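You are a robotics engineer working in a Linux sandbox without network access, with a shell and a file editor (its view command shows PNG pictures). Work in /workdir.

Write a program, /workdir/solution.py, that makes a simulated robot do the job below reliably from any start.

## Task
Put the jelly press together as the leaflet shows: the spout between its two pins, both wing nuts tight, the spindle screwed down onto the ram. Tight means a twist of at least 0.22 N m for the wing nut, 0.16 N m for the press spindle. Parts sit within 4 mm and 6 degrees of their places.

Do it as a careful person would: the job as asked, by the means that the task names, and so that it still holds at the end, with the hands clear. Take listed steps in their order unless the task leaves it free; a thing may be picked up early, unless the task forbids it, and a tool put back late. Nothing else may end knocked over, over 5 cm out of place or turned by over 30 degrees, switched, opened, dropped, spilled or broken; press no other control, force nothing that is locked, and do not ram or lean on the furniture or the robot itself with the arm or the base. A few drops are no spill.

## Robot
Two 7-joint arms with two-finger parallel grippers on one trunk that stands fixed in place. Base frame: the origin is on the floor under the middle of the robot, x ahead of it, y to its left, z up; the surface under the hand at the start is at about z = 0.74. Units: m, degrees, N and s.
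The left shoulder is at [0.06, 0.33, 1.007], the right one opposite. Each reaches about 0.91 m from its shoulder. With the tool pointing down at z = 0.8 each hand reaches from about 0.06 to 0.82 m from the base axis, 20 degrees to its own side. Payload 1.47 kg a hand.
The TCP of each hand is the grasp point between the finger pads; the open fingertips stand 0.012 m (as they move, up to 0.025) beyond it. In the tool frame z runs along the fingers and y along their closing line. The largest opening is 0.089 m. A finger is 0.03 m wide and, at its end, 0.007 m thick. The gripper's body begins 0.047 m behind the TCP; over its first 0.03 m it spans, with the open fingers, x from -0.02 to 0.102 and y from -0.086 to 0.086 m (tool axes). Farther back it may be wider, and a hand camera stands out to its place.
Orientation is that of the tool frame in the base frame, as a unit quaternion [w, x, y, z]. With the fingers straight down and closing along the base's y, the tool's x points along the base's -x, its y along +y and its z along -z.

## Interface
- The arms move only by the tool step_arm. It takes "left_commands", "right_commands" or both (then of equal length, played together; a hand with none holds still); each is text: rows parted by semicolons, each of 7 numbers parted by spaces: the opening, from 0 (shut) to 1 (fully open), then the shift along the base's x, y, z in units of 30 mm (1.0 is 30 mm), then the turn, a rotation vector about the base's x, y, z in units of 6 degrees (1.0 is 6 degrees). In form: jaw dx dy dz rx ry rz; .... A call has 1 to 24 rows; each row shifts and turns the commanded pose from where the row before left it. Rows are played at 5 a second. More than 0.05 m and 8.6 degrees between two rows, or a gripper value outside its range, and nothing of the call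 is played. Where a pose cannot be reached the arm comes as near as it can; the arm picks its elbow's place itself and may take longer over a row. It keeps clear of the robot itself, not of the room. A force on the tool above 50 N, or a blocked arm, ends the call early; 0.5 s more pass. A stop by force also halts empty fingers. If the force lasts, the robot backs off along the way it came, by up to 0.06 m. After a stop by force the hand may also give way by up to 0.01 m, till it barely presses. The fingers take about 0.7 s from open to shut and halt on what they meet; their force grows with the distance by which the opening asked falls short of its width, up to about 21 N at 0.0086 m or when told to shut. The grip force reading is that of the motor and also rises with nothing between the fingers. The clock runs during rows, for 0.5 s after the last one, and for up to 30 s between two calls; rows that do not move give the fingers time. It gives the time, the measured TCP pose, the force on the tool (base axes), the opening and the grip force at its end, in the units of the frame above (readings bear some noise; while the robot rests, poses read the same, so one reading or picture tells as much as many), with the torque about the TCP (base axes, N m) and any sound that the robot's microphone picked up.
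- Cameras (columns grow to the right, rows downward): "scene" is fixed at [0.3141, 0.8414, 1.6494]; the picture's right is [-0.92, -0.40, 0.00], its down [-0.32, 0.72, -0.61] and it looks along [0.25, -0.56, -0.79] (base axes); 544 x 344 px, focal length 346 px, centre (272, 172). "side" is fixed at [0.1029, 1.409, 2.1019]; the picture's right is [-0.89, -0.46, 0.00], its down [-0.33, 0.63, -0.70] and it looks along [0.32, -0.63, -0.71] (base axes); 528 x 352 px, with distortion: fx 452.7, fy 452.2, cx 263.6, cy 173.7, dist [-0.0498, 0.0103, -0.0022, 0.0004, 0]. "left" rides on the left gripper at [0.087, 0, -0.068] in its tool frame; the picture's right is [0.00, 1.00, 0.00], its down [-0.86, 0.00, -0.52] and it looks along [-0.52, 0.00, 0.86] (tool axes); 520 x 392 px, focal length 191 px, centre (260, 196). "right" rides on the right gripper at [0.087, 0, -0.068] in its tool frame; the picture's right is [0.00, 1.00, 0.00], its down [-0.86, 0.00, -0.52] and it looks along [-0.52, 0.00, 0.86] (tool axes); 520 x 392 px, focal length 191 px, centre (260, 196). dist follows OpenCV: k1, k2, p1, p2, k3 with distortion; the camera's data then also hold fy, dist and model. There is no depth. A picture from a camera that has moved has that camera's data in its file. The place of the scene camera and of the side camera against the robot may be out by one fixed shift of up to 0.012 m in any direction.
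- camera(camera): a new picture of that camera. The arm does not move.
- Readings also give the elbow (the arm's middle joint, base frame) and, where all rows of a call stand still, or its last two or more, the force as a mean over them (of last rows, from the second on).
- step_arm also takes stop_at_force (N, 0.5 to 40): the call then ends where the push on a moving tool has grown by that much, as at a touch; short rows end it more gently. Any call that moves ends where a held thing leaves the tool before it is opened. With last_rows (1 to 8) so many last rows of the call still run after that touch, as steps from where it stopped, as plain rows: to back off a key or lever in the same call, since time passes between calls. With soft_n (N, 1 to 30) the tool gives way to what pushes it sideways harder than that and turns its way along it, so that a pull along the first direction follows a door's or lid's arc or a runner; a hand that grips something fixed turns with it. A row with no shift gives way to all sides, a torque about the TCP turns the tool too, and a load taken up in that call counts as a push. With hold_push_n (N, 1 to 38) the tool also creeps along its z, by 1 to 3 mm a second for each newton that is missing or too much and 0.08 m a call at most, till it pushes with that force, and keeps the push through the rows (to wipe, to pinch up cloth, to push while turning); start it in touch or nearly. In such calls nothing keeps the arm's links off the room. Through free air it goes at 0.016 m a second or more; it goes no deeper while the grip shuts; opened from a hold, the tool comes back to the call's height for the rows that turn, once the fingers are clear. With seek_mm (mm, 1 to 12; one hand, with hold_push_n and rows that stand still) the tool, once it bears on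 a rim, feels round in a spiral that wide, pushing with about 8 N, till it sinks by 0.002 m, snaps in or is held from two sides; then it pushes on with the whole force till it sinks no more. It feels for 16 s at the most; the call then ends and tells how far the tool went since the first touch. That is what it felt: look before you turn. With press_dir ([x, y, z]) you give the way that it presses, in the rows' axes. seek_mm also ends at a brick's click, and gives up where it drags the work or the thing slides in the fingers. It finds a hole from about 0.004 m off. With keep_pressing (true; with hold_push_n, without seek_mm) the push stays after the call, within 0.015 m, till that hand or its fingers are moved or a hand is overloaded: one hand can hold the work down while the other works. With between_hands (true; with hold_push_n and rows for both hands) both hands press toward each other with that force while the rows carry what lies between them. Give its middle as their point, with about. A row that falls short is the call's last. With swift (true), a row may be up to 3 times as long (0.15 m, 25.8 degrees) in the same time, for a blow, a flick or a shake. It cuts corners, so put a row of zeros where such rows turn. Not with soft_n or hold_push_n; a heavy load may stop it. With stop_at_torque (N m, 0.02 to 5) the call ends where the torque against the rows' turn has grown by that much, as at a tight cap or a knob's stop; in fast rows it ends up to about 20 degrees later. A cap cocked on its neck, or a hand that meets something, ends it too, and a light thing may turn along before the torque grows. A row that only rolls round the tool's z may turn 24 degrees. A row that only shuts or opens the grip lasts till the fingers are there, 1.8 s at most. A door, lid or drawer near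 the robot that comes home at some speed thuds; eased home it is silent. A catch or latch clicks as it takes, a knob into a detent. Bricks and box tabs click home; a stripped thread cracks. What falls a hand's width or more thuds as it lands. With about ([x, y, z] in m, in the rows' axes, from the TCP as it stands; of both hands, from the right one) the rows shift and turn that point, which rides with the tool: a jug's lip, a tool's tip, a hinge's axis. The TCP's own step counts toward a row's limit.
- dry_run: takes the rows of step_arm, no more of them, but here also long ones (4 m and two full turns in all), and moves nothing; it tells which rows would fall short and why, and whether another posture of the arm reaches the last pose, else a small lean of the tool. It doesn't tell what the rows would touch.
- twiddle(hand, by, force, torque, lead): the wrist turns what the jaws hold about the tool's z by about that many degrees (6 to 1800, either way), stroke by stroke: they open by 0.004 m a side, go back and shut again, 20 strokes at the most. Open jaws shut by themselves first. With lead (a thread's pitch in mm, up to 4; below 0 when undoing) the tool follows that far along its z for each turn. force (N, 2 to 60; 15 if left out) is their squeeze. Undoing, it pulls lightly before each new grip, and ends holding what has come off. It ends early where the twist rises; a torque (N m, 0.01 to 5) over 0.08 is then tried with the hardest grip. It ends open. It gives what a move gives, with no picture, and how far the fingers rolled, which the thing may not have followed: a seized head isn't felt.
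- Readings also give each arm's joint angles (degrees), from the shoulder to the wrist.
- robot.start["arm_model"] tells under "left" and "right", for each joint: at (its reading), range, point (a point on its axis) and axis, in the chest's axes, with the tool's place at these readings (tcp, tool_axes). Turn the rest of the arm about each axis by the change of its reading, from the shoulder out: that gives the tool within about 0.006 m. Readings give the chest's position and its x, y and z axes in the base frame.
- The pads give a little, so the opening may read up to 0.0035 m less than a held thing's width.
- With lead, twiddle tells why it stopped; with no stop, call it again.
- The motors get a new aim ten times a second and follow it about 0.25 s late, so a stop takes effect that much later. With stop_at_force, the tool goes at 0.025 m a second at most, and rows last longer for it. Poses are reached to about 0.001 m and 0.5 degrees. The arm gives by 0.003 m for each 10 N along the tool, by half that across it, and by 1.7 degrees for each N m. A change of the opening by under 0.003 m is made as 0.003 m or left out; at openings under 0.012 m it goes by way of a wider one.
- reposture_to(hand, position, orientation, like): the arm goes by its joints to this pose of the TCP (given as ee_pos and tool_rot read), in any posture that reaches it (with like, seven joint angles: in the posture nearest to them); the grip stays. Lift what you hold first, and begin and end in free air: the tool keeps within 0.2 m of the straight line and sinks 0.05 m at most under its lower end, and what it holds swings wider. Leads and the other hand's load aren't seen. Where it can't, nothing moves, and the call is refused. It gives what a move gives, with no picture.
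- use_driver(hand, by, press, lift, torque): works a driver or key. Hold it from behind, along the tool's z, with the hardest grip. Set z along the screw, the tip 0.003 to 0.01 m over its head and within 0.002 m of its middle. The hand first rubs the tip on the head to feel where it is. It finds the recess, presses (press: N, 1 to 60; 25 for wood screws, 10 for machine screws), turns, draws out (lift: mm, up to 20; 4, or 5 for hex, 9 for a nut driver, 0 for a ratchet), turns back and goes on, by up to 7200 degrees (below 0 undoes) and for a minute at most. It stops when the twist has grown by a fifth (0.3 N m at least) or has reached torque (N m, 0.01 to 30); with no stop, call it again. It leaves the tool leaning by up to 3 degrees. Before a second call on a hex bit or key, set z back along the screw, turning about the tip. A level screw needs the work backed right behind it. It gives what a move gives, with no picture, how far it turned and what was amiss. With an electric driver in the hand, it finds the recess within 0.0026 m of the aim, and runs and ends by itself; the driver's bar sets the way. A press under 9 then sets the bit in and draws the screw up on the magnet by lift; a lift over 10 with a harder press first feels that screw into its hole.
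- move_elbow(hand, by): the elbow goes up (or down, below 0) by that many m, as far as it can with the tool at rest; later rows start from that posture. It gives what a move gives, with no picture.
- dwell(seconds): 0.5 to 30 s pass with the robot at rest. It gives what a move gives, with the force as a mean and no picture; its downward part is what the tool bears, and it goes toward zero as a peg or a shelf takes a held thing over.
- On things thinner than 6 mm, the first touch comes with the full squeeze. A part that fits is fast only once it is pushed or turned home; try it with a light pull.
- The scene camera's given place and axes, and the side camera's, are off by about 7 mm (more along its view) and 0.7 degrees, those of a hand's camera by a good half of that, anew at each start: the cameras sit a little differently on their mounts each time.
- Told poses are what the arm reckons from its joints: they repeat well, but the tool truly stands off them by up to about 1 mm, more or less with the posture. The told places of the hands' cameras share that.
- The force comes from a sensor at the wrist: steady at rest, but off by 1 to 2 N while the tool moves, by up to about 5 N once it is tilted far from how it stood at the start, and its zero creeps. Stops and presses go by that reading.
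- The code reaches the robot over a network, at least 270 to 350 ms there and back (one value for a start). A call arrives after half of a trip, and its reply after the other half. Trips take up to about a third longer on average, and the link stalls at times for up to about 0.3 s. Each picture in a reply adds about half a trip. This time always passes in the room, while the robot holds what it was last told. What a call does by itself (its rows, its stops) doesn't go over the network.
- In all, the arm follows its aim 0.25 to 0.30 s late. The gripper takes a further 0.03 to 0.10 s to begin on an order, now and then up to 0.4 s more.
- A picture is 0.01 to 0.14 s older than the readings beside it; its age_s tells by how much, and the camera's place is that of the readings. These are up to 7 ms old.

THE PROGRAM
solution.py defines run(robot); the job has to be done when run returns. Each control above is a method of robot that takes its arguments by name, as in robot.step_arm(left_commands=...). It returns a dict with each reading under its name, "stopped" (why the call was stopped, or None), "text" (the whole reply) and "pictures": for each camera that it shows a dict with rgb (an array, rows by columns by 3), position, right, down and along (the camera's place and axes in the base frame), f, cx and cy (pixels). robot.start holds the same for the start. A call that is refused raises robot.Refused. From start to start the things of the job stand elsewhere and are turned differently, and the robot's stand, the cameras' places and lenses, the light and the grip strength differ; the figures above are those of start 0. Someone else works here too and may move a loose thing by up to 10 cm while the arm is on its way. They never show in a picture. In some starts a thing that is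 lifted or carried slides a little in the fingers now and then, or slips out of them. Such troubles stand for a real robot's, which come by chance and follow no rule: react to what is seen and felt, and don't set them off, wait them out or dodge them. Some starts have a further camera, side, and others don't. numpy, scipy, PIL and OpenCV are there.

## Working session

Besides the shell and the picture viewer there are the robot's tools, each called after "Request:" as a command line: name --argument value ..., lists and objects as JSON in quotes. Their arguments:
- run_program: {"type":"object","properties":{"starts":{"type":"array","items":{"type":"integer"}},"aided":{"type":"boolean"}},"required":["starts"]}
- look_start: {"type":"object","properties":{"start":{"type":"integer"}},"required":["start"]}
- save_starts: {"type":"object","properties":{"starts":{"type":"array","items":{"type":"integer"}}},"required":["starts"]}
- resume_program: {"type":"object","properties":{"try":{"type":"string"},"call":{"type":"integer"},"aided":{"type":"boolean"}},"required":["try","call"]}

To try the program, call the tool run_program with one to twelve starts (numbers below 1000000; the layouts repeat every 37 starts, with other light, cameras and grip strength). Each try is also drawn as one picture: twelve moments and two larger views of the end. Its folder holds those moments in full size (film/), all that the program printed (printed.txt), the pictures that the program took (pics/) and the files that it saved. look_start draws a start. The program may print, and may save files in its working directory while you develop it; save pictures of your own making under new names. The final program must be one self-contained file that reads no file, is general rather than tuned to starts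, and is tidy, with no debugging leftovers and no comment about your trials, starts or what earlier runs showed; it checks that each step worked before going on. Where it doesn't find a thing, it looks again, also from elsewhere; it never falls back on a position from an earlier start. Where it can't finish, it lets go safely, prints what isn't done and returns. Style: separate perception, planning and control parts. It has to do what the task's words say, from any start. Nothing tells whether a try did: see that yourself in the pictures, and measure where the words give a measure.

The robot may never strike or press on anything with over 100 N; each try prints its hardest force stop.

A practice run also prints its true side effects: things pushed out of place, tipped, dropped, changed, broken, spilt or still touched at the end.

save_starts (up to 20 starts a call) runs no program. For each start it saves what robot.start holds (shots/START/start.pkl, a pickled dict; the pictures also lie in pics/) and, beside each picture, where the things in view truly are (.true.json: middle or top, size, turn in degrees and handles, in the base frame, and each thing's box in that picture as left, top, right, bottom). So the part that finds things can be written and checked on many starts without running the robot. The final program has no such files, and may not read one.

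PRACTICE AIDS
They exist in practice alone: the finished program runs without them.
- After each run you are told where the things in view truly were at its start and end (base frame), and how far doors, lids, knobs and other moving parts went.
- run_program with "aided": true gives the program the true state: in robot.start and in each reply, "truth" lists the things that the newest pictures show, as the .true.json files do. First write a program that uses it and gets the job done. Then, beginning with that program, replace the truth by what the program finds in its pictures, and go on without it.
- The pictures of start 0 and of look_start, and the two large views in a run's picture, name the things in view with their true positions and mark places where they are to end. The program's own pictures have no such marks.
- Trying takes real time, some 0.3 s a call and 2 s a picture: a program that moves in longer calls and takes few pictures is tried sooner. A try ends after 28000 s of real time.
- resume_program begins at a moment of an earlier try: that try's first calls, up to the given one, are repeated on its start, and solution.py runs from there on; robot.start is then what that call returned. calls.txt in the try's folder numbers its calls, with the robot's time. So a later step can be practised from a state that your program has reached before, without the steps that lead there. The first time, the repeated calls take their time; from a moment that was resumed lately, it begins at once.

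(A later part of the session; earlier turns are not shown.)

```bash
cd /workdir && cat src/j_job.py
```

```text
# =============================================================================================
# The job
# =============================================================================================

ORDER = ("stand", "pan", "ring", "stave", "hoop", "ram", "yoke", "washer", "nut", "spindle")
PATIENCE = 14             # moves and setbacks allowed for getting one part in


class Job(Hands):
    """Works through the leaflet, part by part."""

    def work(self, start):
        """Do the job, and tell what is left undone."""
        try:
            self.begin(start)
            self.assemble()
        except Exception as trouble:          # whatever it is, the hands must still let go
            print("Stopped:", trouble)
            note("TROUBLE", trouble, __import__("traceback").format_exc())
        self.clear_away()
        return self.undone()

    def undone(self):
        return [kind for kind in ORDER if len(self.world.fitted(kind)) < KINDS[kind].count]

    def begin(self, start):
        views = [View(start["pictures"][hand], arm.lens, arm.opening)
                 for hand, arm in self.arms.items()]
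        for arm in self.arms.values():
            arm.move(raised(arm.tool, max(SURVEY_HEIGHT - arm.tool[2, 3], 0)))
        self.world.chart(self.survey(views), [arm.lens for arm in self.arms.values()])

    def assemble(self):
        tries, most, doubted = 0, 0, []
        while self.undone() or doubted:
            count = sum(thing.fitted for thing in self.world.things)
            tries, most = (tries + 1) * (count <= most), max(count, most)
            checkpoint(self, self.undone()[:1])
            if tries > PATIENCE:
                raise Trouble("the next part can't be got into its place")
            try:
                self.recover(doubted)
                for kind in self.undone()[:1]:
                    self.advance(kind)
            except Setback as setback:
                print("Setback:", setback)
                note("LOST", setback)
                doubted += setback.things

    def clear_away(self):
        for arm in self.arms.values():
            self.put_back(arm)
        for arm in self.arms.values():
            with contextlib.suppress(Setback):
                self.park(arm)

    def advance(self, kind):
        """Make one move that brings a part of a kind into its place, or nearer to it."""
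        if not (self.world.loose(kind) or self.seek(kind) or self.seek(kind, leniency=0.8)):
            raise Trouble(f"the {kind} is not to be found")
        for thing in self.world.loose(kind):
            seat = seat_under(self.world, thing)
            if seat:
                return self.make_fast(thing, seat)
        plan = self.plan(kind)
        if not plan:
            self.planner.failed.clear()
            raise Setback(f"there is no way to move the {kind}", *self.world.loose(kind))
        return self.transfer(*plan)

    def transfer(self, take, seat):
        """Move a part, and see how it has come to rest."""
        thing, tumbled = take.thing, lying(take.thing)
        if thing.kind == "yoke" and seat.base:
            views = [self.look_round(top, 0.05, 3, [take.hand]) for top in self.world.studs()]
            self.world.sight_studs(sum(views, []), 5 * MM)
        self.planner.failed.append((thing.pose @ take.grip.closing, take.grip.width))
        arm = self.take(take)
        self.put(arm, seat)
        self.planner.failed.pop()
        if seat.twist:
            off = np.clip(origin(thing.pose) - origin(seat.pose), -2 * MM, 2 * MM) * (1, 1, 0)
            thing.pose = place(*origin(seat.pose) + off, yaw_of(thing.pose))
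        elif seat.base:
            thing.pose = seat.pose
            confirmed = self.world.confirm(thing, arm.look(), LOOSE * 0.2, 0.35)
            note("SEATED", thing.kind, confirmed, carry(inverse(seat.pose), origin(thing.pose)) / MM, turn_vector(inverse(seat.pose) @ thing.pose) / DEG)
            if not (confirmed and seat_under(self.world, thing)):
                raise Setback(f"the {thing.kind} does not look seated", thing)
        else:
            note("RELAY to", origin(seat.pose), tilt_of(seat.pose) / DEG)
            thing.pose = set_down(thing)
            if tumbled:
                self.seek(thing.kind, thing)

    def make_fast(self, thing, seat):
        """Finish a part that sits in its seat."""
        x, y, z = origin(thing.pose)
        thing.pose = place(x, y, z if seat.twist else seat.pose[2, 3], yaw_of(thing.pose))
        if seat.twist:
            self.tighten(thing, seat)
        elif thing.kind in ("stave", "washer"):
            thing.pose = seat.pose
        elif thing.kind == "stand" and not any(
                self.world.face_stand(thing, self.look_round((x, y, z), height, count))
                for height, count in ((0.24, 3), (0.2, 4))):
            raise Setback("the stand's pins are not to be made out", thing)
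        thing.fitted = True
        self.planner.failed.clear()

    def plan(self, kind):
        """The next move for a part of a kind; or None."""
        loose, goal = self.world.loose(kind), origin(self.planner.next_seat(kind)[0].pose)
        chains = sorted(self.chains.values(), key=lambda chain: norm(chain.shoulder - goal))
        for most_lean in np.radians([58] if kind == "spindle" else [3, 22]):
            plan = self.choose(self.planner.direct(loose, most_lean))
            for chain, thing in itertools.product(chains, loose):
                plan = plan or self.plan_relay(thing, most_lean, chain)
            if plan:
                return plan
        detours = (self.choose(self.planner.detours(thing)) for thing in loose if lying(thing))
        return next(filter(None, detours), None)

    def plan_relay(self, thing, most_lean, chain):
        """A move to a place on the table from which the part is sure to go on; or None."""
        pose, shunned = thing.pose, []
        for _ in range(4):
            plan = self.choose(self.planner.relays(thing, most_lean, chain, shunned))
            if not plan:
                return None
            thing.pose = set_down(thing.moved(plan[1].pose))
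            onward, thing.pose = self.choose(self.planner.direct([thing], most_lean)), pose
            if onward:
                return plan
            shunned.append(plan[1].pose)
        return None

    def recover(self, doubted):
        """Free the hands, and work off a list of things whose places are in doubt."""
        for arm in self.arms.values():
            doubted.insert(0, arm.held)
            self.put_back(arm)
        while doubted:
            thing = doubted.pop(0)
            if thing in self.world.things:
                if not thing.fitted:
                    thing.pose = raised(thing.pose, -max(hovering(thing, self.world.things), 0))
                self.seek(thing.kind, thing)

    def seek(self, kind, doubted=None, leniency=1.0):
        """Look for a part that is missing or in doubt; tell whether it was found."""
        doubted = [doubted] if doubted else []
        known = len(self.world.every(kind)) - len(doubted)
        points = [thing.middle for thing in doubted] or self.world.homes(kind)
        for views, region, close in self.lookouts(kind, points):
            self.world.take_stock(views, region, [kind] * close, doubted)
            if close and leniency < 1:
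                self.world.find([kind], views, region, leniency=leniency)
            if len(self.world.every(kind)) > known:
                return True
        return False

    def lookouts(self, kind, points):
        """Pictures, their region and whether they are close-ups: near points, then all over."""
        def close_up(point):
            views = self.look_round(point, 0.09 if kind in SMALL else 0.13, 4)
            return views, grown(point[:2], 0.14), True

        def overviews():
            for x, y, _ in points:
                yield self.look_round((x, y, TABLE), 0.24, 3), grown((x, y), 0.22)
            views = self.tour((hand, parking(chain)) for hand, chain in self.chains.items())
            yield self.survey(views), grown(self.world.outline, 0.02)

        if kind in SMALL:
            yield from map(close_up, points)
        for views, region in overviews():
            yield views, region, False
            glimpses = search(kind, views, self.world.known(kind), region, 3)
            yield from (close_up(thing.middle) for thing, value in glimpses[:4]
                        if kind in SMALL or value > 0.5 * KINDS[kind].least)


def run(robot):
    undone = Job(robot).work(robot.start)
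    print("Not done: " + ", ".join(undone) if undone else "The press is put together.")
```

```bash
cd /workdir && cat src/e_search.py src/e_world.py
```

```text
# =============================================================================================
# Perception: searching for parts
# =============================================================================================

# How many there are of a kind; its paints; how many turns about its z leave it the same (0 if it
# is round); the turns in which it rests on a flat top; the least merit at which it is believed.
Kind = namedtuple("Kind", "count paints symmetry rests least")
UPRIGHT = np.zeros(3)
KINDS = {
    "stand": Kind(1, ("green",), 1, (UPRIGHT,), 0.25),
    "yoke": Kind(1, ("green",), 2, (UPRIGHT,), 0.25),
    "ring": Kind(1, ("grey", "black"), 9, (UPRIGHT,), 0.25),
    "rack": Kind(1, ("walnut",), 2, (UPRIGHT,), 0.25),
    "board": Kind(1, ("walnut",), 1, (UPRIGHT,), 0.25),
    "hoop": Kind(1, ("red",), 9, (UPRIGHT,), 0.25),
    "pan": Kind(1, ("white",), 1, (UPRIGHT,), 0.17),
    "stave": Kind(9, ("oak",), 2, (UPRIGHT, X * 90 * DEG, Y * 90 * DEG), 0.37),
    "ram": Kind(1, ("walnut", "oak"), 0, (UPRIGHT, X * 111 * DEG), 0.25),
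    "spindle": Kind(1, ("black", "grey"), 6, (X * 90 * DEG,), 0.25),
    "washer": Kind(2, ("white", "grey"), 0, (UPRIGHT,), 0.45),
    "nut": Kind(2, ("speck",), 2, (UPRIGHT, X * 98 * DEG), 0.36),
}
SPINDLE_SEAT = shift(95 * MM, 0, 11 * MM)     # in the frame of the board


def bears(thing):
    """Whether other things may lie on a thing."""
    return thing.kind in ("rack", "board") or (thing.fitted and thing.kind in ("stand", "pan", "ring"))


def resting(shape, vector):
    """The pose in which a turned body rests on z = 0 with its middle over the origin."""
    pose = turn(vector)
    x, y, _ = carry(pose, shape.middle)
    return shift(-x, -y, -carry(pose, shape.corners)[:, 2].min()) @ pose if norm(vector) else pose


def rests_of(thing):
    """The poses in which a thing rests on z = 0, each with the like side up that is nearest up."""
    count = KINDS[thing.kind].symmetry or 72
    return [max((resting(thing.shape, vector) @ turn(Z * 2 * np.pi * k / count)
                 for k in range(count)), key=lambda rest: rest[2, :3] @ thing.pose[2, :3])
            for vector in KINDS[thing.kind].rests]


def best_views(views, point, count):
    showing = [view for view in views if view.shows(point + 0.02 * np.array([X, Y, -X, -Y])).any()]
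    return sorted(showing, key=lambda view: norm(view.eye - point))[:count]


def evidence(views, images, masks, cells, levels, cell):
    """For a stack of level grids, the mean over the views of what they show at each cell."""
    sums = np.zeros((levels, *cells.shape[:2], 2), np.float32)
    for view, image, mask in zip(views, images, masks):
        pair = np.dstack([image, np.ones_like(image)]) * (mask == 0)[..., None]
        weight = (view.project(cells)[1] > 0.05) * (0.4 / norm(cells - view.eye)) ** 2
        weight = np.repeat(weight[..., None], 2, -1).astype(np.float32)
        lens = np.array([[view.focal, 0, view.centre[0]], [0, view.focal, view.centre[1]],
                         [0, 0, 1]]) @ view.pose[:3, :3].T
        for level in range(levels):
            plane = np.c_[cell * Y, cell * X, cells[0, 0] + level * cell * Z - view.eye]
            sums[level] += weight * cv2.warpPerspective(
                pair, lens @ plane, cells.shape[1::-1],
                flags=cv2.INTER_LINEAR | cv2.WARP_INVERSE_MAP)
    return sums[..., 0] / (sums[..., 1] + 0.3)


def probes_of(thing, cell):
    """Points just inside a thing's edges, which count for it, and beside it, which count against."""
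    shape = thing.shape
    outward = unit(shape.edges.first + shape.edges.second)
    inner, outer = (shape.edges.points + k * outward for k in (-0.6 * cell, 1.6 * cell))
    inner = carry(thing.pose, inner[shape.distance(inner) < 0.3 * MM])
    outer = carry(thing.pose, outer[shape.distance(outer) > cell])
    outer = outer[thing.entry(outer + 0.2 * Z, outer - 0.2 * Z) == 1]
    count = int(np.clip(shape.radius / MM * 1.5, 50, 200))
    inner, outer = (p[np.linspace(0, len(p) - 1, count).astype(int)] for p in (inner, outer))
    return np.vstack([inner, outer]), np.repeat([1, -0.7], count).astype(np.float32) / count


def likely_poses(kind, views, known, region):
    """Poses within a convex region at which the kind's paints fill its model, best first."""
    shape, (count, paints, symmetry, rests, _) = SHAPES[kind], KINDS[kind]
    cell = 4 * MM if shape.radius > 0.03 else 2.5 * MM
    cells = grid(region.min(0) - shape.radius - 0.04, region.max(0) + shape.radius + 0.04, cell)
    masked = [thing for thing in known if not bears(thing) or KINDS[thing.kind].paints[0] in paints]
    top = 0.02 + max(carry(resting(shape, vector), shape.corners)[:, 2].max() for vector in rests)
    images = (np.maximum(view.paint(paints), 0.3 * (kind != "nut") * (1 - view.paint(["table"])))
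              for view in views)
    volume = evidence(views, images, [view.covered(masked) | view.hand for view in views],
                      cells, int(top / cell) + 2, cell)
    inside = depth_inside(region, cells) > 0
    nearest = ndimage.distance_transform_edt((volume.max(0) < 0.35) | ~inside) * cell
    hollow = max(shape.distance(shape.middle[None])[0], 0)
    middles = np.argwhere(inside & (nearest < hollow + 3 * cell))
    if not len(middles):
        return []
    feet = cells[tuple(middles.T)]
    feet[:, 2] = ground_under(known, feet)
    strides = np.array(volume.strides)[[1, 2, 0]] // volume.itemsize
    starts = np.c_[middles, np.round((feet[:, 2] - TABLE) / cell)].astype(int) @ strides
    found = []
    for vector in rests:
        rest = resting(shape, vector)
        probes, weights = probes_of(Thing(kind, rest), cell)
        period = 2 * np.pi / (1 if norm(vector) else symmetry or np.inf)
        steps = max(1, int(np.ceil(period / min(20 * DEG, 1.6 * cell / shape.radius))))
        for k in range(steps):
            spin = turn(Z * period * k / steps)
            spots = np.round(carry(spin, probes) / cell).astype(int)
            spots[:, 2] = np.clip(spots[:, 2], 0, len(volume) - 1)
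            scores = sum(weight * volume.take(starts + offset, mode="clip")
                         for weight, offset in zip(weights, spots @ strides))
            for _ in range(count + 6):
                i = scores.argmax()
                if scores[i] < 0.08:
                    break
                found.append((scores[i], shift(*feet[i]) @ spin @ rest))
                scores[np.abs(middles - middles[i]).max(1) * cell < 0.016] = 0
    return [pose for _, pose in sorted(found, key=lambda pair: -pair[0])]


@lru_cache(maxsize=None)
def all_turns(kind, step=15 * DEG):
    """Rotations that cover every way in which a part may have come to lie."""
    turns, period = [], 2 * np.pi / (KINDS[kind].symmetry or np.inf)
    most_tilt = np.pi if norm(KINDS[kind].rests[-1]) else np.pi / 2
    for tilt in np.arange(0, most_tilt + step / 2, step):
        bearings, rolls = (max(1, round(arc / step)) for arc in (2 * np.pi * np.sin(tilt), period))
        turns += [turn(heading(2 * np.pi * i / bearings) * tilt) @ turn(Z * period * k / rolls)
                  for i in range(bearings) for k in range(rolls)]
    return np.array(turns)


def edge_maps(view, pixels, size, hidden, bins):
    """For some directions, how strong an edge runs across each near some pixels of a size."""
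    smooth = cv2.GaussianBlur(view.rgb, (0, 0), max(0.6, 0.25 * size))
    light = (0.15 + smooth.mean(-1, keepdims=True)) * 4 / max(1, 0.4 * size)
    dx, dy = (cv2.Sobel(smooth, cv2.CV_32F, k, 1 - k) / light for k in (1, 0))
    angles = np.arange(bins, dtype=np.float32) * np.float32(np.pi / bins)
    across = np.array([norm(np.cos(angle) * dx + np.sin(angle) * dy) for angle in angles])
    strength = np.maximum(across - np.roll(across, bins // 2, 0), 0) ** 2
    strength = np.where(hidden, np.float32(0.15), strength / (strength + np.float32(0.06)))
    return np.array([view.sample(cv2.GaussianBlur(each, (0, 0), 0.6 * size), pixels)
                     for each in strength])


def tumbled_poses(kind, views, known, centre, count, half=16, reach=8, bins=8):
    """Poses near a centre, turned any way, at which the model's edges best meet the pictures'."""
    shape, turns = SHAPES[kind], all_turns(kind)
    cell, side = shape.radius / (half - 2), 2 * half + 1
    some = np.linspace(0, len(shape.edges.points) - 1, 400).astype(int)
    edges = Edges(*(column[some] for column in shape.edges))
    points, along, first, second = (
        (vectors @ turns[:, :3, :3].transpose(0, 2, 1)).astype(np.float32)
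        for vectors in (edges.points - shape.middle, *edges[1:4]))
    offsets = box(*[range(-reach, reach + 1)] * 3) / MM
    offsets = cell * offsets[norm(offsets) < reach]
    scores = np.zeros((len(turns), len(offsets)), np.float32)
    for view in views:
        middle, slopes = view.project(centre)[0], view.slopes(centre[None])[0]
        size = cell * np.linalg.norm(slopes, 2)
        facing = [np.sum(n * (view.eye - centre - points), -1) > 0 for n in (first, second)]
        shown = np.nonzero((facing[0] != facing[1]) | (facing[0] & edges.sharp))
        spots = (view.project(centre + points[shown])[0] - middle) / size
        spots = np.clip(spots.round().astype(int) + half, 0, side - 1)
        way = along[shown] @ slopes.T
        way = np.round(np.arctan2(way[:, 0], -way[:, 1]) * bins / np.pi).astype(int) % bins
        templates = sparse.csr_matrix(
            (1 / np.bincount(shown[0])[shown[0]], (shown[0], (way * side + spots[:, 0]) * side + spots[:, 1])),
            (len(turns), bins * side ** 2), np.float32)
        span = (-half - reach, -half - reach), (half + reach + 1, half + reach + 1)
        before = [thing for thing in known if not bears(thing)
                  and norm(thing.middle - view.eye) < norm(centre - view.eye) - shape.radius]
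        maps = edge_maps(view, middle + size * grid(*span, 1)[..., :2], size,
                         view.covered(before) | view.hand, bins)
        windows = np.lib.stride_tricks.sliding_window_view(maps, (2 * reach + 1,) * 2, (1, 2))
        shifts = np.round(offsets @ slopes.T / size).astype(int) + reach
        scores += (templates @ windows.reshape(bins * side ** 2, -1))[:, shifts @ (2 * reach + 1, 1)]
    poses = []
    for i in np.argsort(-scores.max(1))[:20 * count]:
        pose = shift(*centre + offsets[scores[i].argmax()]) @ turns[i] @ shift(*-shape.middle)
        if len(poses) < count and all(apart(pose, other)[1] > 20 * DEG for other in poses):
            poses.append(pose)
    return poses


def paint_share(thing, views, others):
    """The share of the thing's expected surface that shows its paints."""
    faces, normals = (column[:300] for column in thing.shape.faces)
    points, normals = carry(thing.pose, faces), normals @ thing.pose[:3, :3].T
    marks = [np.zeros(3)]
    for view in views:
        front = points[np.sum(unit(view.eye - points) * normals, 1) > 0.3]
        shown = front[view.shows(front, [other for other in others if other is not thing])]
        marks.append(view.paint(KINDS[thing.kind].paints, view.project(shown)[0]))
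    return np.concatenate(marks).mean()


def exposure(thing, views, others):
    """The largest share of a thing that any one of the views would show."""
    points = carry(thing.pose, thing.shape.faces.points[:60])
    others = [other for other in others if other is not thing]
    return max((view.shows(points, others).mean() for view in views
                if norm(view.eye - thing.middle) < 0.35 + 6 * thing.shape.radius), default=0)


def merit(thing, views, others):
    return edge_support(thing, views, others)[0] * np.sqrt(paint_share(thing, views, others))


def pin_marks(stand, views, others):
    """How much the places of the stand's pins stand out from its plate in some pictures."""
    pins, marks = prism(PINS, 34, 39), [np.zeros(1)]
    points = np.array([carry(stand.pose @ turn(Z * angle * DEG), pins) for angle in (0, 6, -6)])
    for view in views:
        on, left, right = view.sample(view.rgb, view.project(points)[0], cv2.INTER_CUBIC)
        mark = np.minimum(norm(on - left), norm(on - right)) / (0.15 + (left + right).mean(-1) / 2)
        marks.append((mark / (mark + 0.3))[view.shows(points, others).all(0)])
    return np.concatenate(marks).mean()


def lying(thing):
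    return tilt_of(thing.pose) > 5 * DEG


def freedom(thing):
    """How a loose thing may be moved in a fit to pictures from several sides."""
    if lying(thing):
        return LOOSE
    return (FLAT if KINDS[thing.kind].symmetry else ROUND) + UPWARD * (thing.pose[2, 3] > TABLE + MM)


def hovering(thing, others):
    """How far a thing is believed to be over what lies under it."""
    cloud = thing.cloud[::max(1, len(thing.shape.cloud) // 600)]
    near = [other for other in others if other is not thing and other.kind != "clutter"
            and norm(other.middle - thing.middle) < other.shape.radius + thing.shape.radius + 0.2]
    starts, ends = cloud + 4 * MM * Z, cloud * (1, 1, 0) + (TABLE - 0.01) * Z
    shares = np.min([np.ones(len(cloud))] + [other.entry(starts, ends) for other in near], 0)
    gaps = np.minimum(shares * (starts - ends)[:, 2] - 4 * MM, cloud[:, 2] - TABLE)
    return gaps[shares > 0].min(initial=1)


def settle(thing, others):
    """Bring a tumbled thing into a rest that it is close to, and down on what is under it."""
    for rest in rests_of(thing):
        up = thing.pose[:3, :3] @ rest[2, :3]
        if up[2] > np.cos(min(2.5 * MM / thing.shape.radius, 6 * DEG)):
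            thing.pose = turned_about(thing.middle, np.cross(up, Z)) @ thing.pose
    gap = hovering(thing, others)
    if abs(gap) < 3.5 * MM:
        thing.pose = raised(thing.pose, -gap)


def set_down(thing):
    """The pose on the table into which a thing falls that is let go close to one of its rests."""
    rest = max(rests_of(thing), key=lambda rest: rest[2, :3] @ thing.pose[2, :3])
    return place(*thing.middle[:2], TABLE, yaw_of(thing.pose @ inverse(rest))) @ rest


def overlap(first, second):
    if norm(first.middle - second.middle) > first.shape.radius + second.shape.radius:
        return False
    points = carry(inverse(second.pose) @ first.pose, first.shape.faces.points[:60])
    near, share = (-1.5 * MM, 0.08) if bears(second) or second.fitted else (1.5 * MM, 0.25)
    return np.mean(second.shape.distance(points) < near) > share


def best_fit(rivals, views, others, spread=None, reaches=(4, 2.8, 2, 1.4, 1, 1)):
    """Of some rival beliefs, each fitted to the pictures, the one with most merit; and that."""
    for rival in rivals:
        fit([rival], [freedom(rival) if spread is None else spread], views, others, reaches)
    return max(((rival, merit(rival, views, others)) for rival in rivals), key=lambda pair: pair[1])


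def polish(thing, views, others):
    """Refit a thing from nearby poses for as long as that helps; tell its merit."""
    symmetry, extent = KINDS[thing.kind].symmetry, norm(thing.shape.corners[:, :2]).max()
    slide, swing = min(0.012, extent / 4), min(0.012 / extent, 15 * DEG)
    moves = [shift(*way * slide) for way in (X, -X, Y, -Y)]
    if thing.shape.high[0] > 2 * thing.shape.high[1]:
        moves += [shift(2.2 * slide), shift(-2.2 * slide)]
    moves += [turn(Z * angle) for angle in (swing, -swing, np.pi)[:(0, 3, 2)[min(symmetry, 2)]]]
    views, others = best_views(views, thing.middle, 6), [o for o in others if o is not thing]
    best, tried = -1, [np.eye(4)]
    for _ in range(1 if lying(thing) else 4):
        rival, value = best_fit([thing.moved(thing.pose @ move) for move in tried], views, others,
                                reaches=(2.8, 2, 1.4, 1, 1))
        if value < best + 0.01:
            break
        best, thing.pose, tried = value, rival.pose, moves
    return best


def identify(rivals, views, others, may_tumble):
    """What best explains the pictures round some rival beliefs, and its merit."""
    kind, least = rivals[0].kind, KINDS[rivals[0].kind].least
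    views = best_views(views, rivals[0].middle, 6)
    best, value = best_fit(rivals, views, others)
    if 0.5 * least < value < 0.55:
        value = polish(best, views, others)
    if may_tumble and views and (lying(best) or value < least + 0.15):
        centre = best.middle if value > least else rivals[0].middle
        tumbled = [Thing(kind, pose) for pose in tumbled_poses(kind, views[:4], others, centre, 3)]
        other, more = best_fit(tumbled, views, others, LOOSE / 2, (2.8, 2.8, 2, 2, 1.4, 1.4, 1, 1))
        if more > value + 0.02 and abs(hovering(other, others)) < 6 * MM:
            best, value = other, more
    settle(best, others)
    return best, value * min(1, exposure(best, views, others) / 0.6) ** 2


def search(kind, views, known, region, wanted, hints=(), may_tumble=True):
    """The likeliest further things of a kind, each fitted to the pictures, with their merits."""
    shape, least, found = SHAPES[kind], KINDS[kind].least, []
    poses = [*hints] + [board.pose @ SPINDLE_SEAT @ turn(Z * k * 30 * DEG) for board in known
                        for k in (0, 1) if (board.kind, kind) == ("board", "spindle")]
    poses += likely_poses(kind, views, known, region)
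    distinct = (9 if KINDS[kind].symmetry == 9 else 25) * DEG
    for _ in range(wanted + len(hints) + (10 if shape.radius < 0.03 else 6)):
        if not poses or sum(value > least + 0.1 for _, value in found) >= wanted:
            break
        middle = carry(poses[0], shape.middle)
        near = [norm(carry(pose, shape.middle) - middle) < 0.02 for pose in poses]
        rivals = []
        for pose in itertools.compress(poses, near):
            if len(rivals) < 5 and all(apart(pose, other.pose)[1] > distinct for other in rivals):
                rivals.append(Thing(kind, pose))
        others = known + [thing for thing, value in found if value > least]
        best, value = identify(rivals, views, others, may_tumble)
        poses = [pose for pose, gone in zip(poses, near)
                 if not gone and not (value > least and overlap(Thing(kind, pose), best))]
        twins = [pair for pair in found if pair[1] < value and overlap(best, pair[0])]
        if not any(overlap(best, other) for other in others if other not in dict(twins)):
            found = [pair for pair in found if pair not in twins] + [(best, value)]
    return sorted(found, key=lambda pair: -pair[1])


# =============================================================================================
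# Perception: what is believed about the room
# =============================================================================================

LARGE = ("stand", "yoke", "ring", "rack", "board", "hoop", "pan")
SMALL = ("washer", "nut")
HOMES = {"washer": (0.026, 0, 0.016), "nut": (-0.09, 0, 0.01)}      # in the frame of the board


class World:
    """The table and the things on it."""

    def __init__(self):
        self.things, self.outline = [], None

    def every(self, kind):
        return [thing for thing in self.things if thing.kind == kind]

    def loose(self, kind):
        return [thing for thing in self.every(kind) if not thing.fitted]

    def fitted(self, kind):
        return [thing for thing in self.every(kind) if thing.fitted]

    def besides(self, *things):
        return [thing for thing in self.things if thing not in things]

    def missing(self, kind):
        return KINDS[kind].count - len(self.every(kind))

    def known(self, kind):
        """The things that are surely no part of a kind."""
        return [thing for thing in self.things if thing.kind != "clutter"
                or (kind in SMALL and thing.shape.high[2] > TABLE + 0.05)]

    def homes(self, kind):
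        """Where the board keeps the parts of a kind."""
        return [carry(board.pose, HOMES[kind]) for board in self.every("board") if kind in HOMES]

    def chart(self, views, lenses):
        """Find the table and the things in a first survey, and calibrate the lenses on them."""
        region = grown(self.outline, 0.02)
        for lens in lenses:
            aim_lens([view for view in views if view.lens is lens])
        self.find(LARGE, views, region, leniency=0.7)
        fit(self.things, [FLAT] * len(self.things), views, (), (4, 3, 3, 2, 2, 1.4), lenses)
        self.things = [thing for thing in self.things
                       if polish(thing, views, self.things) > KINDS[thing.kind].least]
        for kinds in (LARGE, ("stave", "ram", "spindle")):
            self.find(kinds, views, region)
            fit(self.things, [freedom(thing) for thing in self.things], views, (),
                (2, 2, 1.4, 1.4, 1, 1), lenses)
        self.things += find_clutter(views, self.things, self.outline)
        for board in self.every("board"):
            self.find(("washer",), views, grown(board.cloud[:, :2], 0.01))

    def find(self, kinds, views, region, hints=(), leniency=1.0):
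        """Search a region for the missing things of some kinds, for as long as more are found."""
        for kind in kinds:
            while self.missing(kind):
                poses = [hint.pose for hint in hints if hint.kind == kind]
                found = search(kind, views, self.known(kind), region, self.missing(kind), poses,
                               kind not in LARGE or bool(poses))
                note("found", kind, [(round(v, 2), t.middle.round(3), round(tilt_of(t.pose) / DEG)) for t, v in found[:self.missing(kind) + 1]])
                found = [thing for thing, value in found if value > leniency * KINDS[kind].least]
                if not found:
                    break
                self.things += found[:self.missing(kind)]

    def take_stock(self, views, region, kinds, doubted=()):
        """From new pictures, forget what has left a region and look there for what is missing."""
        kinds = [kind for kind in KINDS if kind in kinds or kind not in SMALL]
        gone = [thing for thing in doubted if not thing.fitted]
        self.things = self.besides(*gone)
        if len(gone) < len(doubted):
            self.refit_press(views)
        for thing in list(self.things):
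            if not thing.fitted and depth_inside(region, thing.middle) > 0 and (
                    thing.shape.radius < 0.1 if thing.kind == "clutter"
                    else thing.kind in kinds and not self.still_there(thing, views)):
                note("gone", thing.kind, thing.middle)
                self.things.remove(thing)
                gone.append(thing)
        self.find(kinds, views, region, gone)
        self.things += find_clutter(views, self.things, self.outline, region)

    def still_there(self, thing, views):
        """Refit a loose thing to new pictures; deny it only if they show its place without it."""
        views, others = best_views(views, thing.middle, 6), self.besides(thing)
        trial = thing.moved(thing.pose)
        value = polish(trial, views, others)
        note("   recheck", thing.kind, round(merit(thing, views, others), 2), round(value, 2), (trial.middle - thing.middle) / MM)
        if value < 0.8 * KINDS[thing.kind].least:
            return not self.in_sight(thing, views)
        if value > merit(thing, views, others) + 0.03:
            thing.pose = trial.pose
        return True

    def refit_press(self, views):
        """Refit the stand, with all that is fitted on it, to new pictures."""
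        (stand,) = self.every("stand")
        views, others = best_views(views, stand.middle, 6), self.besides(stand)
        starts = [stand.moved(shift(*step) @ stand.pose) for step in [0 * Z, *circle(0.012, 6)]]
        trial, value = best_fit(starts, views, others, FLAT)
        note("   press", round(merit(stand, views, others), 2), round(value, 2), (trial.middle - stand.middle) / MM)
        if value > merit(stand, views, others) + 0.04:
            self.move_press(trial.pose @ inverse(stand.pose))

    def face_stand(self, stand, views):
        """Turn the stand the way round that its pins show; tell whether they show it clearly."""
        self.refit_press(views)
        ways = [stand.moved(stand.pose @ turn(Z * angle)) for angle in (0, np.pi)]
        marks = [pin_marks(way, views, self.besides(stand)) for way in ways]
        note("PINS", np.array(marks))
        stand.pose = ways[np.argmax(marks)].pose
        return np.ptp(marks) > 0.15

    def move_press(self, motion):
        for thing in self.things:
            if thing.fitted or thing.kind == "stand":
                thing.pose = motion @ thing.pose

    def in_sight(self, thing, views):
        """Whether the pictures would show enough of a thing to tell that it is there."""
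        return exposure(thing, views, self.things) > 0.55

    def refit(self, thing, view, spread, starts):
        """The best fit to one picture that is found from some poses, and its merit."""
        others, fits = self.besides(thing), []
        widest = np.clip(3 * MM * view.focal / norm(view.eye - thing.middle), 2.5, 6)
        for start in starts:
            trial, value = thing.moved(start), -1
            for _ in range(4):
                rival = trial.moved(trial.pose)
                fit([rival], [spread], [view], others, [*np.geomspace(widest, 1, 6), 1])
                gain = merit(rival, [view], others) - value
                if gain < 0.02:
                    break
                trial, value = rival, value + gain
            fits.append((trial.pose, value))
        return max(fits, key=lambda pair: pair[1])

    def confirm(self, thing, view, spread=FLAT + UPWARD, leniency=0.6):
        """Refit a thing to a new picture, if that bears it out; far only on clear evidence."""
        others = self.besides(thing)
        steady = thing.moved(thing.pose)
        fit([steady], [spread * 0.025], [view], others, (1.4, 1.4, 1, 1))
        pose, value = steady.pose, merit(steady, [view], others)
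        far, more = self.refit(thing, view, spread, [thing.pose])
        note("confirm", thing.kind, round(value, 2), (steady.middle - thing.middle) / MM, round(more, 2), (thing.moved(far).middle - thing.middle) / MM, turn_vector(far @ inverse(thing.pose)) / DEG)
        if more > value + 0.04:
            pose, value = far, more
        if value < leniency * KINDS[thing.kind].least:
            return not self.in_sight(thing, [view])
        thing.pose = pose
        return True

    def studs(self):
        (stand,) = self.every("stand")
        return carry(stand.pose, [X * POST, -X * POST]) * (1, 1, 0) + (TABLE + STUD_TOP) * Z

    def sight_studs(self, views, reach):
        """Refit the press by the tops of its studs, as far as close pictures show them."""
        pairs = []
        for top in self.studs():
            spots = [find_disc(view, top, 3 * MM, reach) for view in views
                     if norm(view.eye - top) < 0.2
                     and view.shows(top + circle(3.5 * MM), self.things).all()]
            if spots:
                note("stud", *[((spot - top) / MM)[:2].round(1) for spot in spots])
                pairs.append((top, np.median(spots, 0)))
        if pairs:
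            believed, seen = (place(*tops.mean(0), azimuth(tops[0] - tops[-1]))
                              for tops in np.swapaxes(pairs, 0, 1))
            self.move_press(seen @ inverse(believed))

    def check_in_hand(self, thing, view):
        """Refit a held thing; far only if the picture clearly shows that it has slid."""
        others, play = self.besides(thing), play_in_hand(thing, view.tool)

        def support(trial):
            return edge_support(trial, [view], others)[0]

        sags = np.arange(-3 if thing.kind == "spindle" else -1, 3.1, 0.5) if norm(play[3:, 1]) > 0.5 * DEG else [0]
        trials = [thing.moved(raised(twisted(thing.pose, sag * play[:, 1], thing.middle), -drop))
                  for drop in np.arange(-2, 15, 1.5) * MM for sag in sags]
        steady, trials = thing.moved(thing.pose), sorted(trials, key=support)[-3:]
        fit([steady], [play * 0.3], [view], others, (2, 1.4, 1, 1))
        for trial in trials:
            fit([trial], [play], [view], others, (4, 2.8, 2, 1.4, 1, 1))
        slid = max(trials, key=support)
        best = slid if support(slid) > support(steady) + 0.04 else steady
        note("inhand", thing.kind, round(support(steady), 2), round(support(slid), 2), ((best.middle - thing.middle) @ view.tool[:3, :3] / MM).round(1), (turn_vector(best.pose @ inverse(thing.pose)) @ view.tool[:3, :3] / DEG).round(1), "MOVED" * int(apart(best.pose, thing.pose)[0] > 1.5 * MM))
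        thing.pose = best.pose
```

```bash
cd /workdir && cat src/h_arm.py src/i_hands.py
```

```text
# =============================================================================================
# Control: one arm's motions and touches
# =============================================================================================


class Trouble(Exception):
    """The job can't go on; the text says why."""


class Setback(Trouble):
    """A step did not work out; the things that it names need a fresh look."""

    def __init__(self, text, *things):
        super().__init__(text)
        self.things = things


def read_pose(reply, hand):
    w, *axis = unit(reply[hand + "_tool_rot"])
    angle = wrap(2 * np.arctan2(norm(axis), w))
    return shift(*reply[hand + "_ee_pos"]) @ turn(unit(axis) * angle)


def step_between(start, end):
    return np.r_[origin(end) - origin(start), turn_vector(end @ inverse(start))]


STILL = np.zeros(6)


class Arm:
    """One arm with its gripper and camera."""

    def __init__(self, robot, hand):
        self.robot, self.hand = robot, hand
        chest = shift(*robot.start["chest position"])
        chest[:3, :3] = np.array(robot.start["chest axes"]).T
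        self.chain = Chain(robot.start["arm_model"][hand], chest)
        self.lens, self.held, self.load, self.source = Lens(), None, None, None
        self.bias = np.zeros(3)
        self.read(robot.start)
        self.jaw = self.opening

    def read(self, reply):
        self.reply = reply
        self.stand_at(shift(*self.bias) @ read_pose(reply, self.hand))
        self.joints = np.radians(reply[self.hand + "_joint angles"])
        self.opening = reply[self.hand + "_grip_width"]
        self.force = np.array(reply[self.hand + "_contact_force"])
        self.torque = np.array(reply[self.hand + "_ft_torque"])

    def stand_at(self, tool):
        self.tool = tool
        if self.held:
            self.held.pose = tool @ self.load.pose

    def hold(self, thing):
        """Take it that a thing, or nothing, now rides with the tool."""
        self.held = thing
        self.load = thing and Load(thing.shape, inverse(self.tool) @ thing.pose)

    def rows(self, steps, **options):
        """Play steps, each a shift and a rotation vector; tell why they were stopped, if so."""
        text = "; ".join(" ".join(f"{value:.4f}" for value in (
            np.clip(self.jaw / WIDEST, 0, 1), *step[:3] / 0.03, *step[3:] / (6 * DEG)))
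            for step in np.reshape(steps, (-1, 6)))
        try:
            self.read(self.robot.step_arm(**{self.hand + "_commands": text}, **options))
        except self.robot.Refused as refusal:
            raise Setback(f"a move of the {self.hand} arm was refused: {refusal}") from None
        stopped, thing = self.reply["stopped"], self.held
        if thing and (self.opening < 0.8 * MM or "left the tool" in str(stopped)):
            self.hold(None)
            raise Setback(f"the {thing.kind} slipped out of the fingers", thing)
        return stopped

    def travel(self, poses, **options):
        """Go through poses in free air."""
        while poses:
            chunk, poses = [self.tool] + poses[:22], poses[22:]
            steps = [step_between(a, b) for a, b in zip(chunk, chunk[1:])]
            stopped = self.rows(steps + [STILL] * (not poses), **options)
            distance, angle = apart(self.tool, chunk[-1])
            if stopped or distance > 0.008 or angle > 3 * DEG:
                raise Setback(f"the {self.hand} arm did not arrive ({stopped or 'fell short'})")

    def nudge(self, step, pace=0.02, **options):
        """Shift and turn by a step, in rows no longer than the pace, and come to rest."""
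        step = np.r_[step, STILL][:6]
        count = int(np.clip(np.ceil(max(norm(step[:3]) / pace, norm(step[3:]) / (4 * DEG))), 1, 22))
        return self.rows([step / count] * count + [STILL] * 2, **options)

    def move(self, goal, pace=0.02, **options):
        return self.nudge(step_between(self.tool, goal), pace, **options)

    def roll(self, angle, pace=22 * DEG, **options):
        """Turn about the tool's own axis; above 0 is the way in which a screw goes in."""
        count = int(np.clip(np.ceil(abs(angle) / pace), 1, 21))
        return self.rows([np.r_[0, 0, 0, self.tool[:3, 2] * angle / count]] * count + [STILL] * 3,
                         **options)

    def reposture(self, joints):
        """Go by the joints to another posture with the same pose of the tool."""
        try:
            self.read(self.robot.reposture_to(
                hand=self.hand, position=self.reply[self.hand + "_ee_pos"],
                orientation=self.reply[self.hand + "_tool_rot"], like=np.degrees(joints).tolist()))
        except self.robot.Refused:
            self.read(self.robot.move_elbow(hand=self.hand, by=0.2))

    def set_jaw(self, opening):
        self.jaw = opening
        self.rows([STILL] * 3)

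    def look(self):
        """A picture; from here on the tool's pose is reckoned as its camera tells it."""
        picture = self.robot.camera(camera=self.hand)["pictures"][self.hand]
        view = View(picture, self.lens, self.opening)
        self.bias = self.bias + origin(view.tool) - origin(self.tool)
        self.stand_at(view.tool)
        return view


# =============================================================================================
# Control: looking, taking and putting
# =============================================================================================


# Offsets to try when a part doesn't go in, in units of its clearance.
FEELERS = [np.zeros(2)] + [radius * heading(angle * DEG)[:2] for radius, angles in (
    (1, (90, 270, 0, 180)), (1.5, (45, 135, 225, 315)), (2, (0, 180, 90, 270)),
    (2.5, (30, 150, 210, 330)), (3, (0, 180, 90, 270, 60, 120, 240, 300))) for angle in angles]


class Hands:
    """Both arms, at work among the things of a world."""

    def __init__(self, robot):
        self.world = World()
        self.arms = {hand: Arm(robot, hand) for hand in HANDS}
        self.chains = {hand: arm.chain for hand, arm in self.arms.items()}
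        self.planner = Planner(self.world, self.chains)
        self.parked = set()

    def room(self, arm, *without):
        return self.planner.room(arm.held, *without, balls=arm.chain.balls(arm.joints)[:7])

    def route(self, arm, goal):
        return find_route(arm.chain, arm.joints, arm.tool, goal, self.room(arm),
                          max(arm.opening, arm.jaw), arm.load)

    def go(self, arm, goal, stay_above=False):
        route = self.route(arm, goal)
        if route is None:
            raise Setback(f"the {arm.hand} hand finds no clear way")
        arm.travel(route.across)
        if not stay_above:
            arm.travel(route.down, stop_at_force=10)

    def relax(self, arm):
        """Set an empty hand upright and undo the roll that the upper arm has gathered."""
        if not arm.held and lean_of(arm.tool) > 30 * DEG:
            upright = tool_pose(origin(arm.tool), azimuth(arm.chain.shoulder - origin(arm.tool)))
            routes = (self.route(arm, arm.chain.pulled_in(raised(upright, height)))
                      for height in (0.04, 0.08, 0.14, 0.2))
            for route in itertools.islice(filter(None, routes), 1):
                arm.travel(route.across)
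        if not arm.held and abs(arm.joints[2]) > 35 * DEG:
            high = raised(arm.tool, max(SURVEY_HEIGHT - arm.tool[2, 3], 0))
            route = self.route(arm, arm.chain.pulled_in(high))
            if route:
                arm.travel(route.across)
                joints = arm.chain.elbow_up(arm.tool)
                if joints is not None:
                    arm.reposture(joints)
                    note("relaxed", arm.hand, np.degrees(arm.joints).round())

    def park(self, arm):
        if arm.hand not in self.parked:
            self.relax(arm)
            self.go(arm, parking(arm.chain))
            self.relax(arm)
            self.parked.add(arm.hand)

    def use(self, hand):
        """One arm, with the other out of its way."""
        for other in self.arms.values():
            if other.hand != hand:
                self.park(other)
        self.parked.discard(hand)
        return self.arms[hand]

    def tour(self, stops):
        """Pictures from some hands and poses, in a handy order."""
        def detour(stop):
            hand, tool = stop
            return 9 * (hand in self.parked) + np.dot(apart(self.arms[hand].tool, tool), (1, 0.2))

        views, stops = [], list(stops)
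        while stops:
            hand, tool = stops.pop(np.argmin([detour(stop) for stop in stops]))
            arm = self.use(hand)
            self.relax(arm)
            arm.jaw = arm.jaw if arm.held else WIDEST
            route = self.route(arm, tool)
            if route:
                arm.travel(route.across + route.down)
                views.append(arm.look())
        return views

    def look_round(self, point, height, count, hands=HANDS):
        chains = {hand: self.chains[hand] for hand in hands}
        return self.tour(views_round(chains, self.planner.room(), point, height, count))

    def survey(self, views):
        """Pictures that, with the given ones, show all of the table that is within reach."""
        for count in (6, 9):
            outline = self.world.outline = table_outline(views)
            if outline is None:
                raise Trouble("the table is not in sight")
            cells = grid(outline.min(0), outline.max(0), 0.04)
            near = np.min([norm(cells - chain.shoulder) for chain in self.chains.values()], 0) < 0.97
            cells = cells[near & (depth_inside(outline, cells) > 0)]
            views = views + self.tour(next_views(self.chains, views, cells, outline, count, 0.012))
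        self.world.outline = table_outline(views)
        return views

    def look(self, arm):
        """A picture, against which the pose of a held part is checked."""
        view = arm.look()
        if arm.held:
            self.world.check_in_hand(arm.held, view)
            arm.hold(arm.held)
        return view

    def choose(self, transfers):
        """The first of some transfers for which the arm finds its way; or None."""
        for arm in self.arms.values():
            self.relax(arm)
        barred = set()
        untried = (pair for pair in transfers if (pair[0].hand, id(pair[0].grip)) not in barred)
        for take, seat in itertools.islice(untried, 12):
            arm, tool = self.arms[take.hand], take.thing.pose @ take.grip.closing
            load = Load(take.thing.shape, inverse(take.grip.pose))
            room = self.room(arm, take.thing)
            there = find_route(arm.chain, arm.joints, arm.tool, tool, room, take.opening)
            carrying = tipping(take.thing.kind, take.grip.pose)[-1] @ take.grip.pose
            start = tool @ inverse(take.grip.pose) @ carrying
            goal = raised(seat.pose, seat.entry + 4 * MM) @ carrying
            if not there:
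                barred.add((take.hand, id(take.grip)))
            elif find_route(arm.chain, there.joints, start, goal, room, take.grip.width, load):
                return take, seat
            note("no route for", take.hand, take.thing.kind, "there" if not there else "on", origin(tool), yaw_and_lean(tool)[0] / DEG, lean_of(tool) / DEG)
        return None

    def take(self, take):
        """Pick a thing up and lift it clear of what it rested on."""
        arm, thing, grip = self.use(take.hand), take.thing, take.grip
        note("TAKE", take.hand, thing.kind, thing.middle, "tilt", round(tilt_of(thing.pose) / DEG), "lean", round(lean_of(thing.pose @ grip.closing) / DEG), "width", grip.width, "opening", take.opening)
        arm.jaw = take.opening
        above = thing.cloud[:, 2].max() + 0.012 - lowest(thing.pose @ grip.closing, take.opening)
        spread = FLAT if lying(thing) else freedom(thing)
        for stay_above, leniency in ((True, 0.6), (False, 0.35)):
            goal = arm.chain.pulled_in(raised(thing.pose @ grip.closing, above))
            self.go(arm, goal, stay_above)
            if not self.world.confirm(thing, self.look(arm), spread, leniency):
                raise Setback(f"the {thing.kind} is not where it was", thing)
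        arm.source = thing.pose
        arm.move(arm.chain.pulled_in(raised(thing.pose @ grip.closing, above - 0.004)))
        if self.close_on(arm, thing, grip) and self.lift(arm, thing):
            self.look(arm)
            return arm
        arm.set_jaw(take.opening)
        arm.move(arm.chain.pulled_in(raised(arm.tool, above)), 0.008)
        raise Setback(f"the {thing.kind} was not gripped well", thing)

    def close_on(self, arm, thing, grip):
        """Lower the fingers round a thing and shut them; tell whether they hold it as planned.

        On low parts the fingertips go down till they touch, and at first shut only a little.
        """
        goal, is_pan = thing.pose @ grip.closing, thing.kind == "pan"
        clearance = lowest(goal, grip.width) - thing.cloud[:, 2].min()
        arm.move(goal, 0.005, stop_at_force=4)
        short = origin(arm.tool) - origin(goal)
        if norm(short[:2]) > 2.5 * MM or short[2] > (9 if is_pan else 2.5) * MM:
            return False
        if is_pan or (thing.kind in SMALL and -MM < clearance < 3.5 * MM):
            arm.set_jaw(min(arm.jaw, grip.width + 7 * MM))
            if not arm.nudge(-Z * 4 * MM, MM, stop_at_force=2):
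                note("NO TOUCH")
            goal = raised(goal, (arm.tool[2, 3] - goal[2, 3]) * is_pan)
            arm.set_jaw(max(grip.width - 7 * MM, 0))
            if arm.opening < grip.width - 5 * MM:
                return False
        arm.set_jaw(0)
        centring = carry(inverse(arm.tool), origin(goal))[1]
        thing.pose = goal @ shift(y=-centring) @ inverse(grip.pose)
        return max(0.55 * grip.width - 3 * MM, 0.8 * MM) < arm.opening < grip.width + 3.5 * MM

    def lift(self, arm, thing):
        """Lift a gripped thing a little; tell whether it came freely."""
        start, grip = arm.tool, inverse(thing.pose) @ arm.tool
        arm.hold(thing)
        arm.travel([thing.pose @ tip @ grip for tip in tipping(thing.kind, grip)[1:]])
        if not arm.move(arm.chain.pulled_in(raised(arm.tool, 0.03)), 0.005, stop_at_force=8):
            return True
        arm.move(start, 0.005, stop_at_force=20)
        arm.hold(None)
        return False

    def aim(self, arm, seat, height):
        """The tool's pose at which its load stands at a height over a seat."""
        return raised(seat.pose, height) @ inverse(arm.load.pose)

    def sight(self, arm, seat):
        """Fit the load and the seat's base to one picture; the yoke hides too much of its base."""
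        view, kind = self.look(arm), arm.held.kind
        if seat.base and kind == "washer":
            self.world.sight_studs([view], 3.5 * MM)
        elif seat.base and kind != "yoke":
            spread = ROUND if seat.base.kind == "stand" else FLAT
            if not self.world.confirm(seat.base, view, spread + UPWARD):
                raise Setback(f"the {seat.base.kind} is not where it was", seat.base)
        note("   off", carry(inverse(seat.pose), origin(arm.held.pose)) / MM, turn_vector(inverse(seat.pose) @ arm.held.pose) / DEG)

    def hover(self, arm, seat):
        """Bring the load to just over the place where it may first touch its seat."""
        *levelling, seat = map(seat.turned, tipping(arm.held.kind, inverse(arm.load.pose)))
        self.go(arm, self.aim(arm, seat, seat.entry + 8 * MM), stay_above=True)
        self.sight(arm, seat)
        for height in (20 * MM, 4 * MM):
            for _ in range(3):
                goal = self.aim(arm, seat, seat.entry + height)
                rise = max(arm.tool[2, 3] - goal[2, 3], 0)
                arm.move(arm.chain.pulled_in(raised(goal, rise)))
                if not arm.move(arm.chain.pulled_in(goal), 0.005, stop_at_force=4):
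                    break
                arm.nudge(Z * 15 * MM)
                self.sight(arm, seat)
            else:
                raise Setback(f"something is in the way of the {arm.held.kind}", seat.base)
            self.sight(arm, seat)
        arm.move(self.aim(arm, seat, seat.entry + 4 * MM), stop_at_force=4)
        arm.travel([self.aim(arm, step, seat.entry + 4 * MM) for step in reversed(levelling)])

    def put(self, arm, seat):
        """Bring the load onto a seat and let it go."""
        self.hover(arm, seat)
        if not (self.start_thread if seat.twist else self.feel_in)(arm, seat):
            clear = raised(arm.tool, seat.entry + 0.02)
            arm.move(arm.chain.pulled_in(clear), 0.005, stop_at_force=15)
            self.look(arm)
            raise Setback(f"the {arm.held.kind} does not go in", seat.base)
        if seat.base and arm.held.kind == "hoop":
            self.tip_down(arm, seat)
        self.let_go(arm)

    def tip_down(self, arm, seat):
        """Tip the hoop till its far side rests, with its near side well over the shoulders."""
        middle = origin(arm.held.pose)
        across = (middle - carry(arm.tool, 0.02 * Z)) * (1, 1, 0)
        angle = (middle[2] - seat.pose[2, 3]) / (2 * norm(across))
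        tip = turned_about(middle - across, np.cross(Z, unit(across)) * angle)
        arm.move(shift(*unit(across) * MM) @ tip @ self.aim(arm, seat, middle[2] - seat.pose[2, 3]))

    def feel_in(self, arm, seat):
        """Lower the load, feeling for the way in with light touches; tell whether it went in."""
        def height():
            return arm.held.pose[2, 3] - seat.pose[2, 3] - seat.release

        over = self.aim(arm, seat, seat.entry + 3 * MM)
        beyond = 0 if seat.base and seat.release else seat.release + 4 * MM
        for offset in FEELERS:
            if any(offset):
                arm.nudge(Z * 2.5 * MM)
                arm.move(raised(over, arm.tool[2, 3] - over[2, 3]) @ shift(*offset * 0.7 * MM))
            arm.nudge(-Z * (height() + beyond), 0.0015, stop_at_force=4)
            note("LEFT", height() / MM)
            if seat.entry == seat.release or height() < (seat.entry - seat.release) / 2:
                return True
        return False

    def start_thread(self, arm, seat):
        """Set the load on its thread and turn it; tell whether it then stands a light pull."""
        down = (-Z).tolist()
        for again in (False, True, True):
            if again:
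                self.hover(arm, seat)
            arm.nudge(-Z * 14 * MM, 0.001, stop_at_force=3)
            note("LEFT", (arm.held.pose[2, 3] - seat.pose[2, 3]) / MM)
            if arm.held.pose[2, 3] > seat.pose[2, 3]:
                arm.rows([STILL] * 3, hold_push_n=6, seek_mm=4, press_dir=down)
            arm.nudge(np.r_[0, 0, 0, -Z * seat.twist], hold_push_n=4, press_dir=down,
                      about=(origin(arm.held.pose) - origin(arm.tool)).tolist())
            height = arm.tool[2, 3]
            arm.nudge(Z * 6 * MM, 0.001, stop_at_force=7)
            if arm.tool[2, 3] < height + 1.5 * MM:
                return True
        return False

    def tighten(self, thing, seat):
        """Turn a threaded part, stroke by stroke, till it is home and takes its twist."""
        thread, tight = THREADS[thing.kind], False

        def stance(chain, wrist):
            point = carry(thing.pose, thread.height * Z)
            return driving_pose(chain, point, azimuth(point - chain.shoulder) + np.pi + wrist)

        def left():
            return thing.pose[2, 3] - seat.pose[2, 3] + thread.travel

        arm = self.use(min(HANDS, key=lambda hand: norm(thing.middle - self.chains[hand].shoulder)))
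        wrist = yaw_of(thing.pose) - azimuth(thing.middle - arm.chain.shoulder)
        period = 2 * np.pi / KINDS[thing.kind].symmetry
        wrist = thread.stroke / 2 - (thread.stroke / 2 - wrist + 25 * DEG) % period + 25 * DEG
        if stance(arm.chain, wrist) is None:
            raise Trouble(f"the {thing.kind} is out of reach")
        self.relax(arm)
        arm.jaw = thread.back
        self.go(arm, raised(stance(arm.chain, wrist), 0.022))
        while left() > -2 * thread.pitch:
            if arm.move(stance(arm.chain, wrist), 0.005, stop_at_force=8):
                break
            arm.set_jaw(thread.drive)
            tight = self.stroke(arm, -thread.stroke / 2, thread.twist)
            turned = wrist - arm.chain.wrist_angle(arm.tool) - thread.play
            thing.pose = thing.pose @ place(0, 0, -thread.pitch * turned / (2 * np.pi), -turned)
            arm.set_jaw(thread.back)
            if tight or turned < 30 * DEG:
                break
            wrist = thread.stroke / 2
            arm.roll(-thread.stroke)
        arm.move(arm.chain.pulled_in(raised(arm.tool, 0.035)), 0.008)
        note("TIGHT", thing.kind, tight, left() / MM)
        if not tight or left() > 0.3 * thread.travel:
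            raise Setback(f"the {thing.kind} is not tight", thing)

    def stroke(self, arm, end, twist):
        """Roll on to a wrist angle, slowly once it gets stiff; tell whether the twist is held."""
        def left():
            return arm.chain.wrist_angle(arm.tool) - end

        if not arm.roll(left(), 12 * DEG, stop_at_torque=0.12) and arm.torque[2] < twist:
            return False
        for _ in range(int(left() / (4 * DEG)) + 1):
            arm.roll(4 * DEG, 2 * DEG)
            note("twist", arm.torque[2], arm.opening / MM, arm.chain.wrist_angle(arm.tool) / DEG)
            if all(arm.torque[2] > twist and not arm.rows([STILL]) for _ in range(3)):
                return True
        return False

    def put_back(self, arm):
        """Put a load back where it came from, or else down on what is under it."""
        if not arm.held and arm.jaw < arm.opening - 3 * MM:
            arm.set_jaw(arm.opening + 9 * MM)
        with contextlib.suppress(Setback):
            if arm.held:
                self.put(arm, Seat(None, arm.source, 25 * MM))
        with contextlib.suppress(Setback):
            if arm.held:
                depth = lowest(arm.tool, arm.opening, arm.load) - TABLE + 4 * MM
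                arm.nudge(-Z * depth, 0.005, stop_at_force=4)
                self.let_go(arm)

    def let_go(self, arm):
        thing = arm.held
        arm.hold(None)
        arm.set_jaw(max(arm.opening + 9 * MM, 0.013))
        above = thing.cloud[:, 2].max() + 0.01 - lowest(arm.tool, arm.opening)
        arm.move(arm.chain.pulled_in(raised(arm.tool, max(above, 0.01))), 0.008)
```

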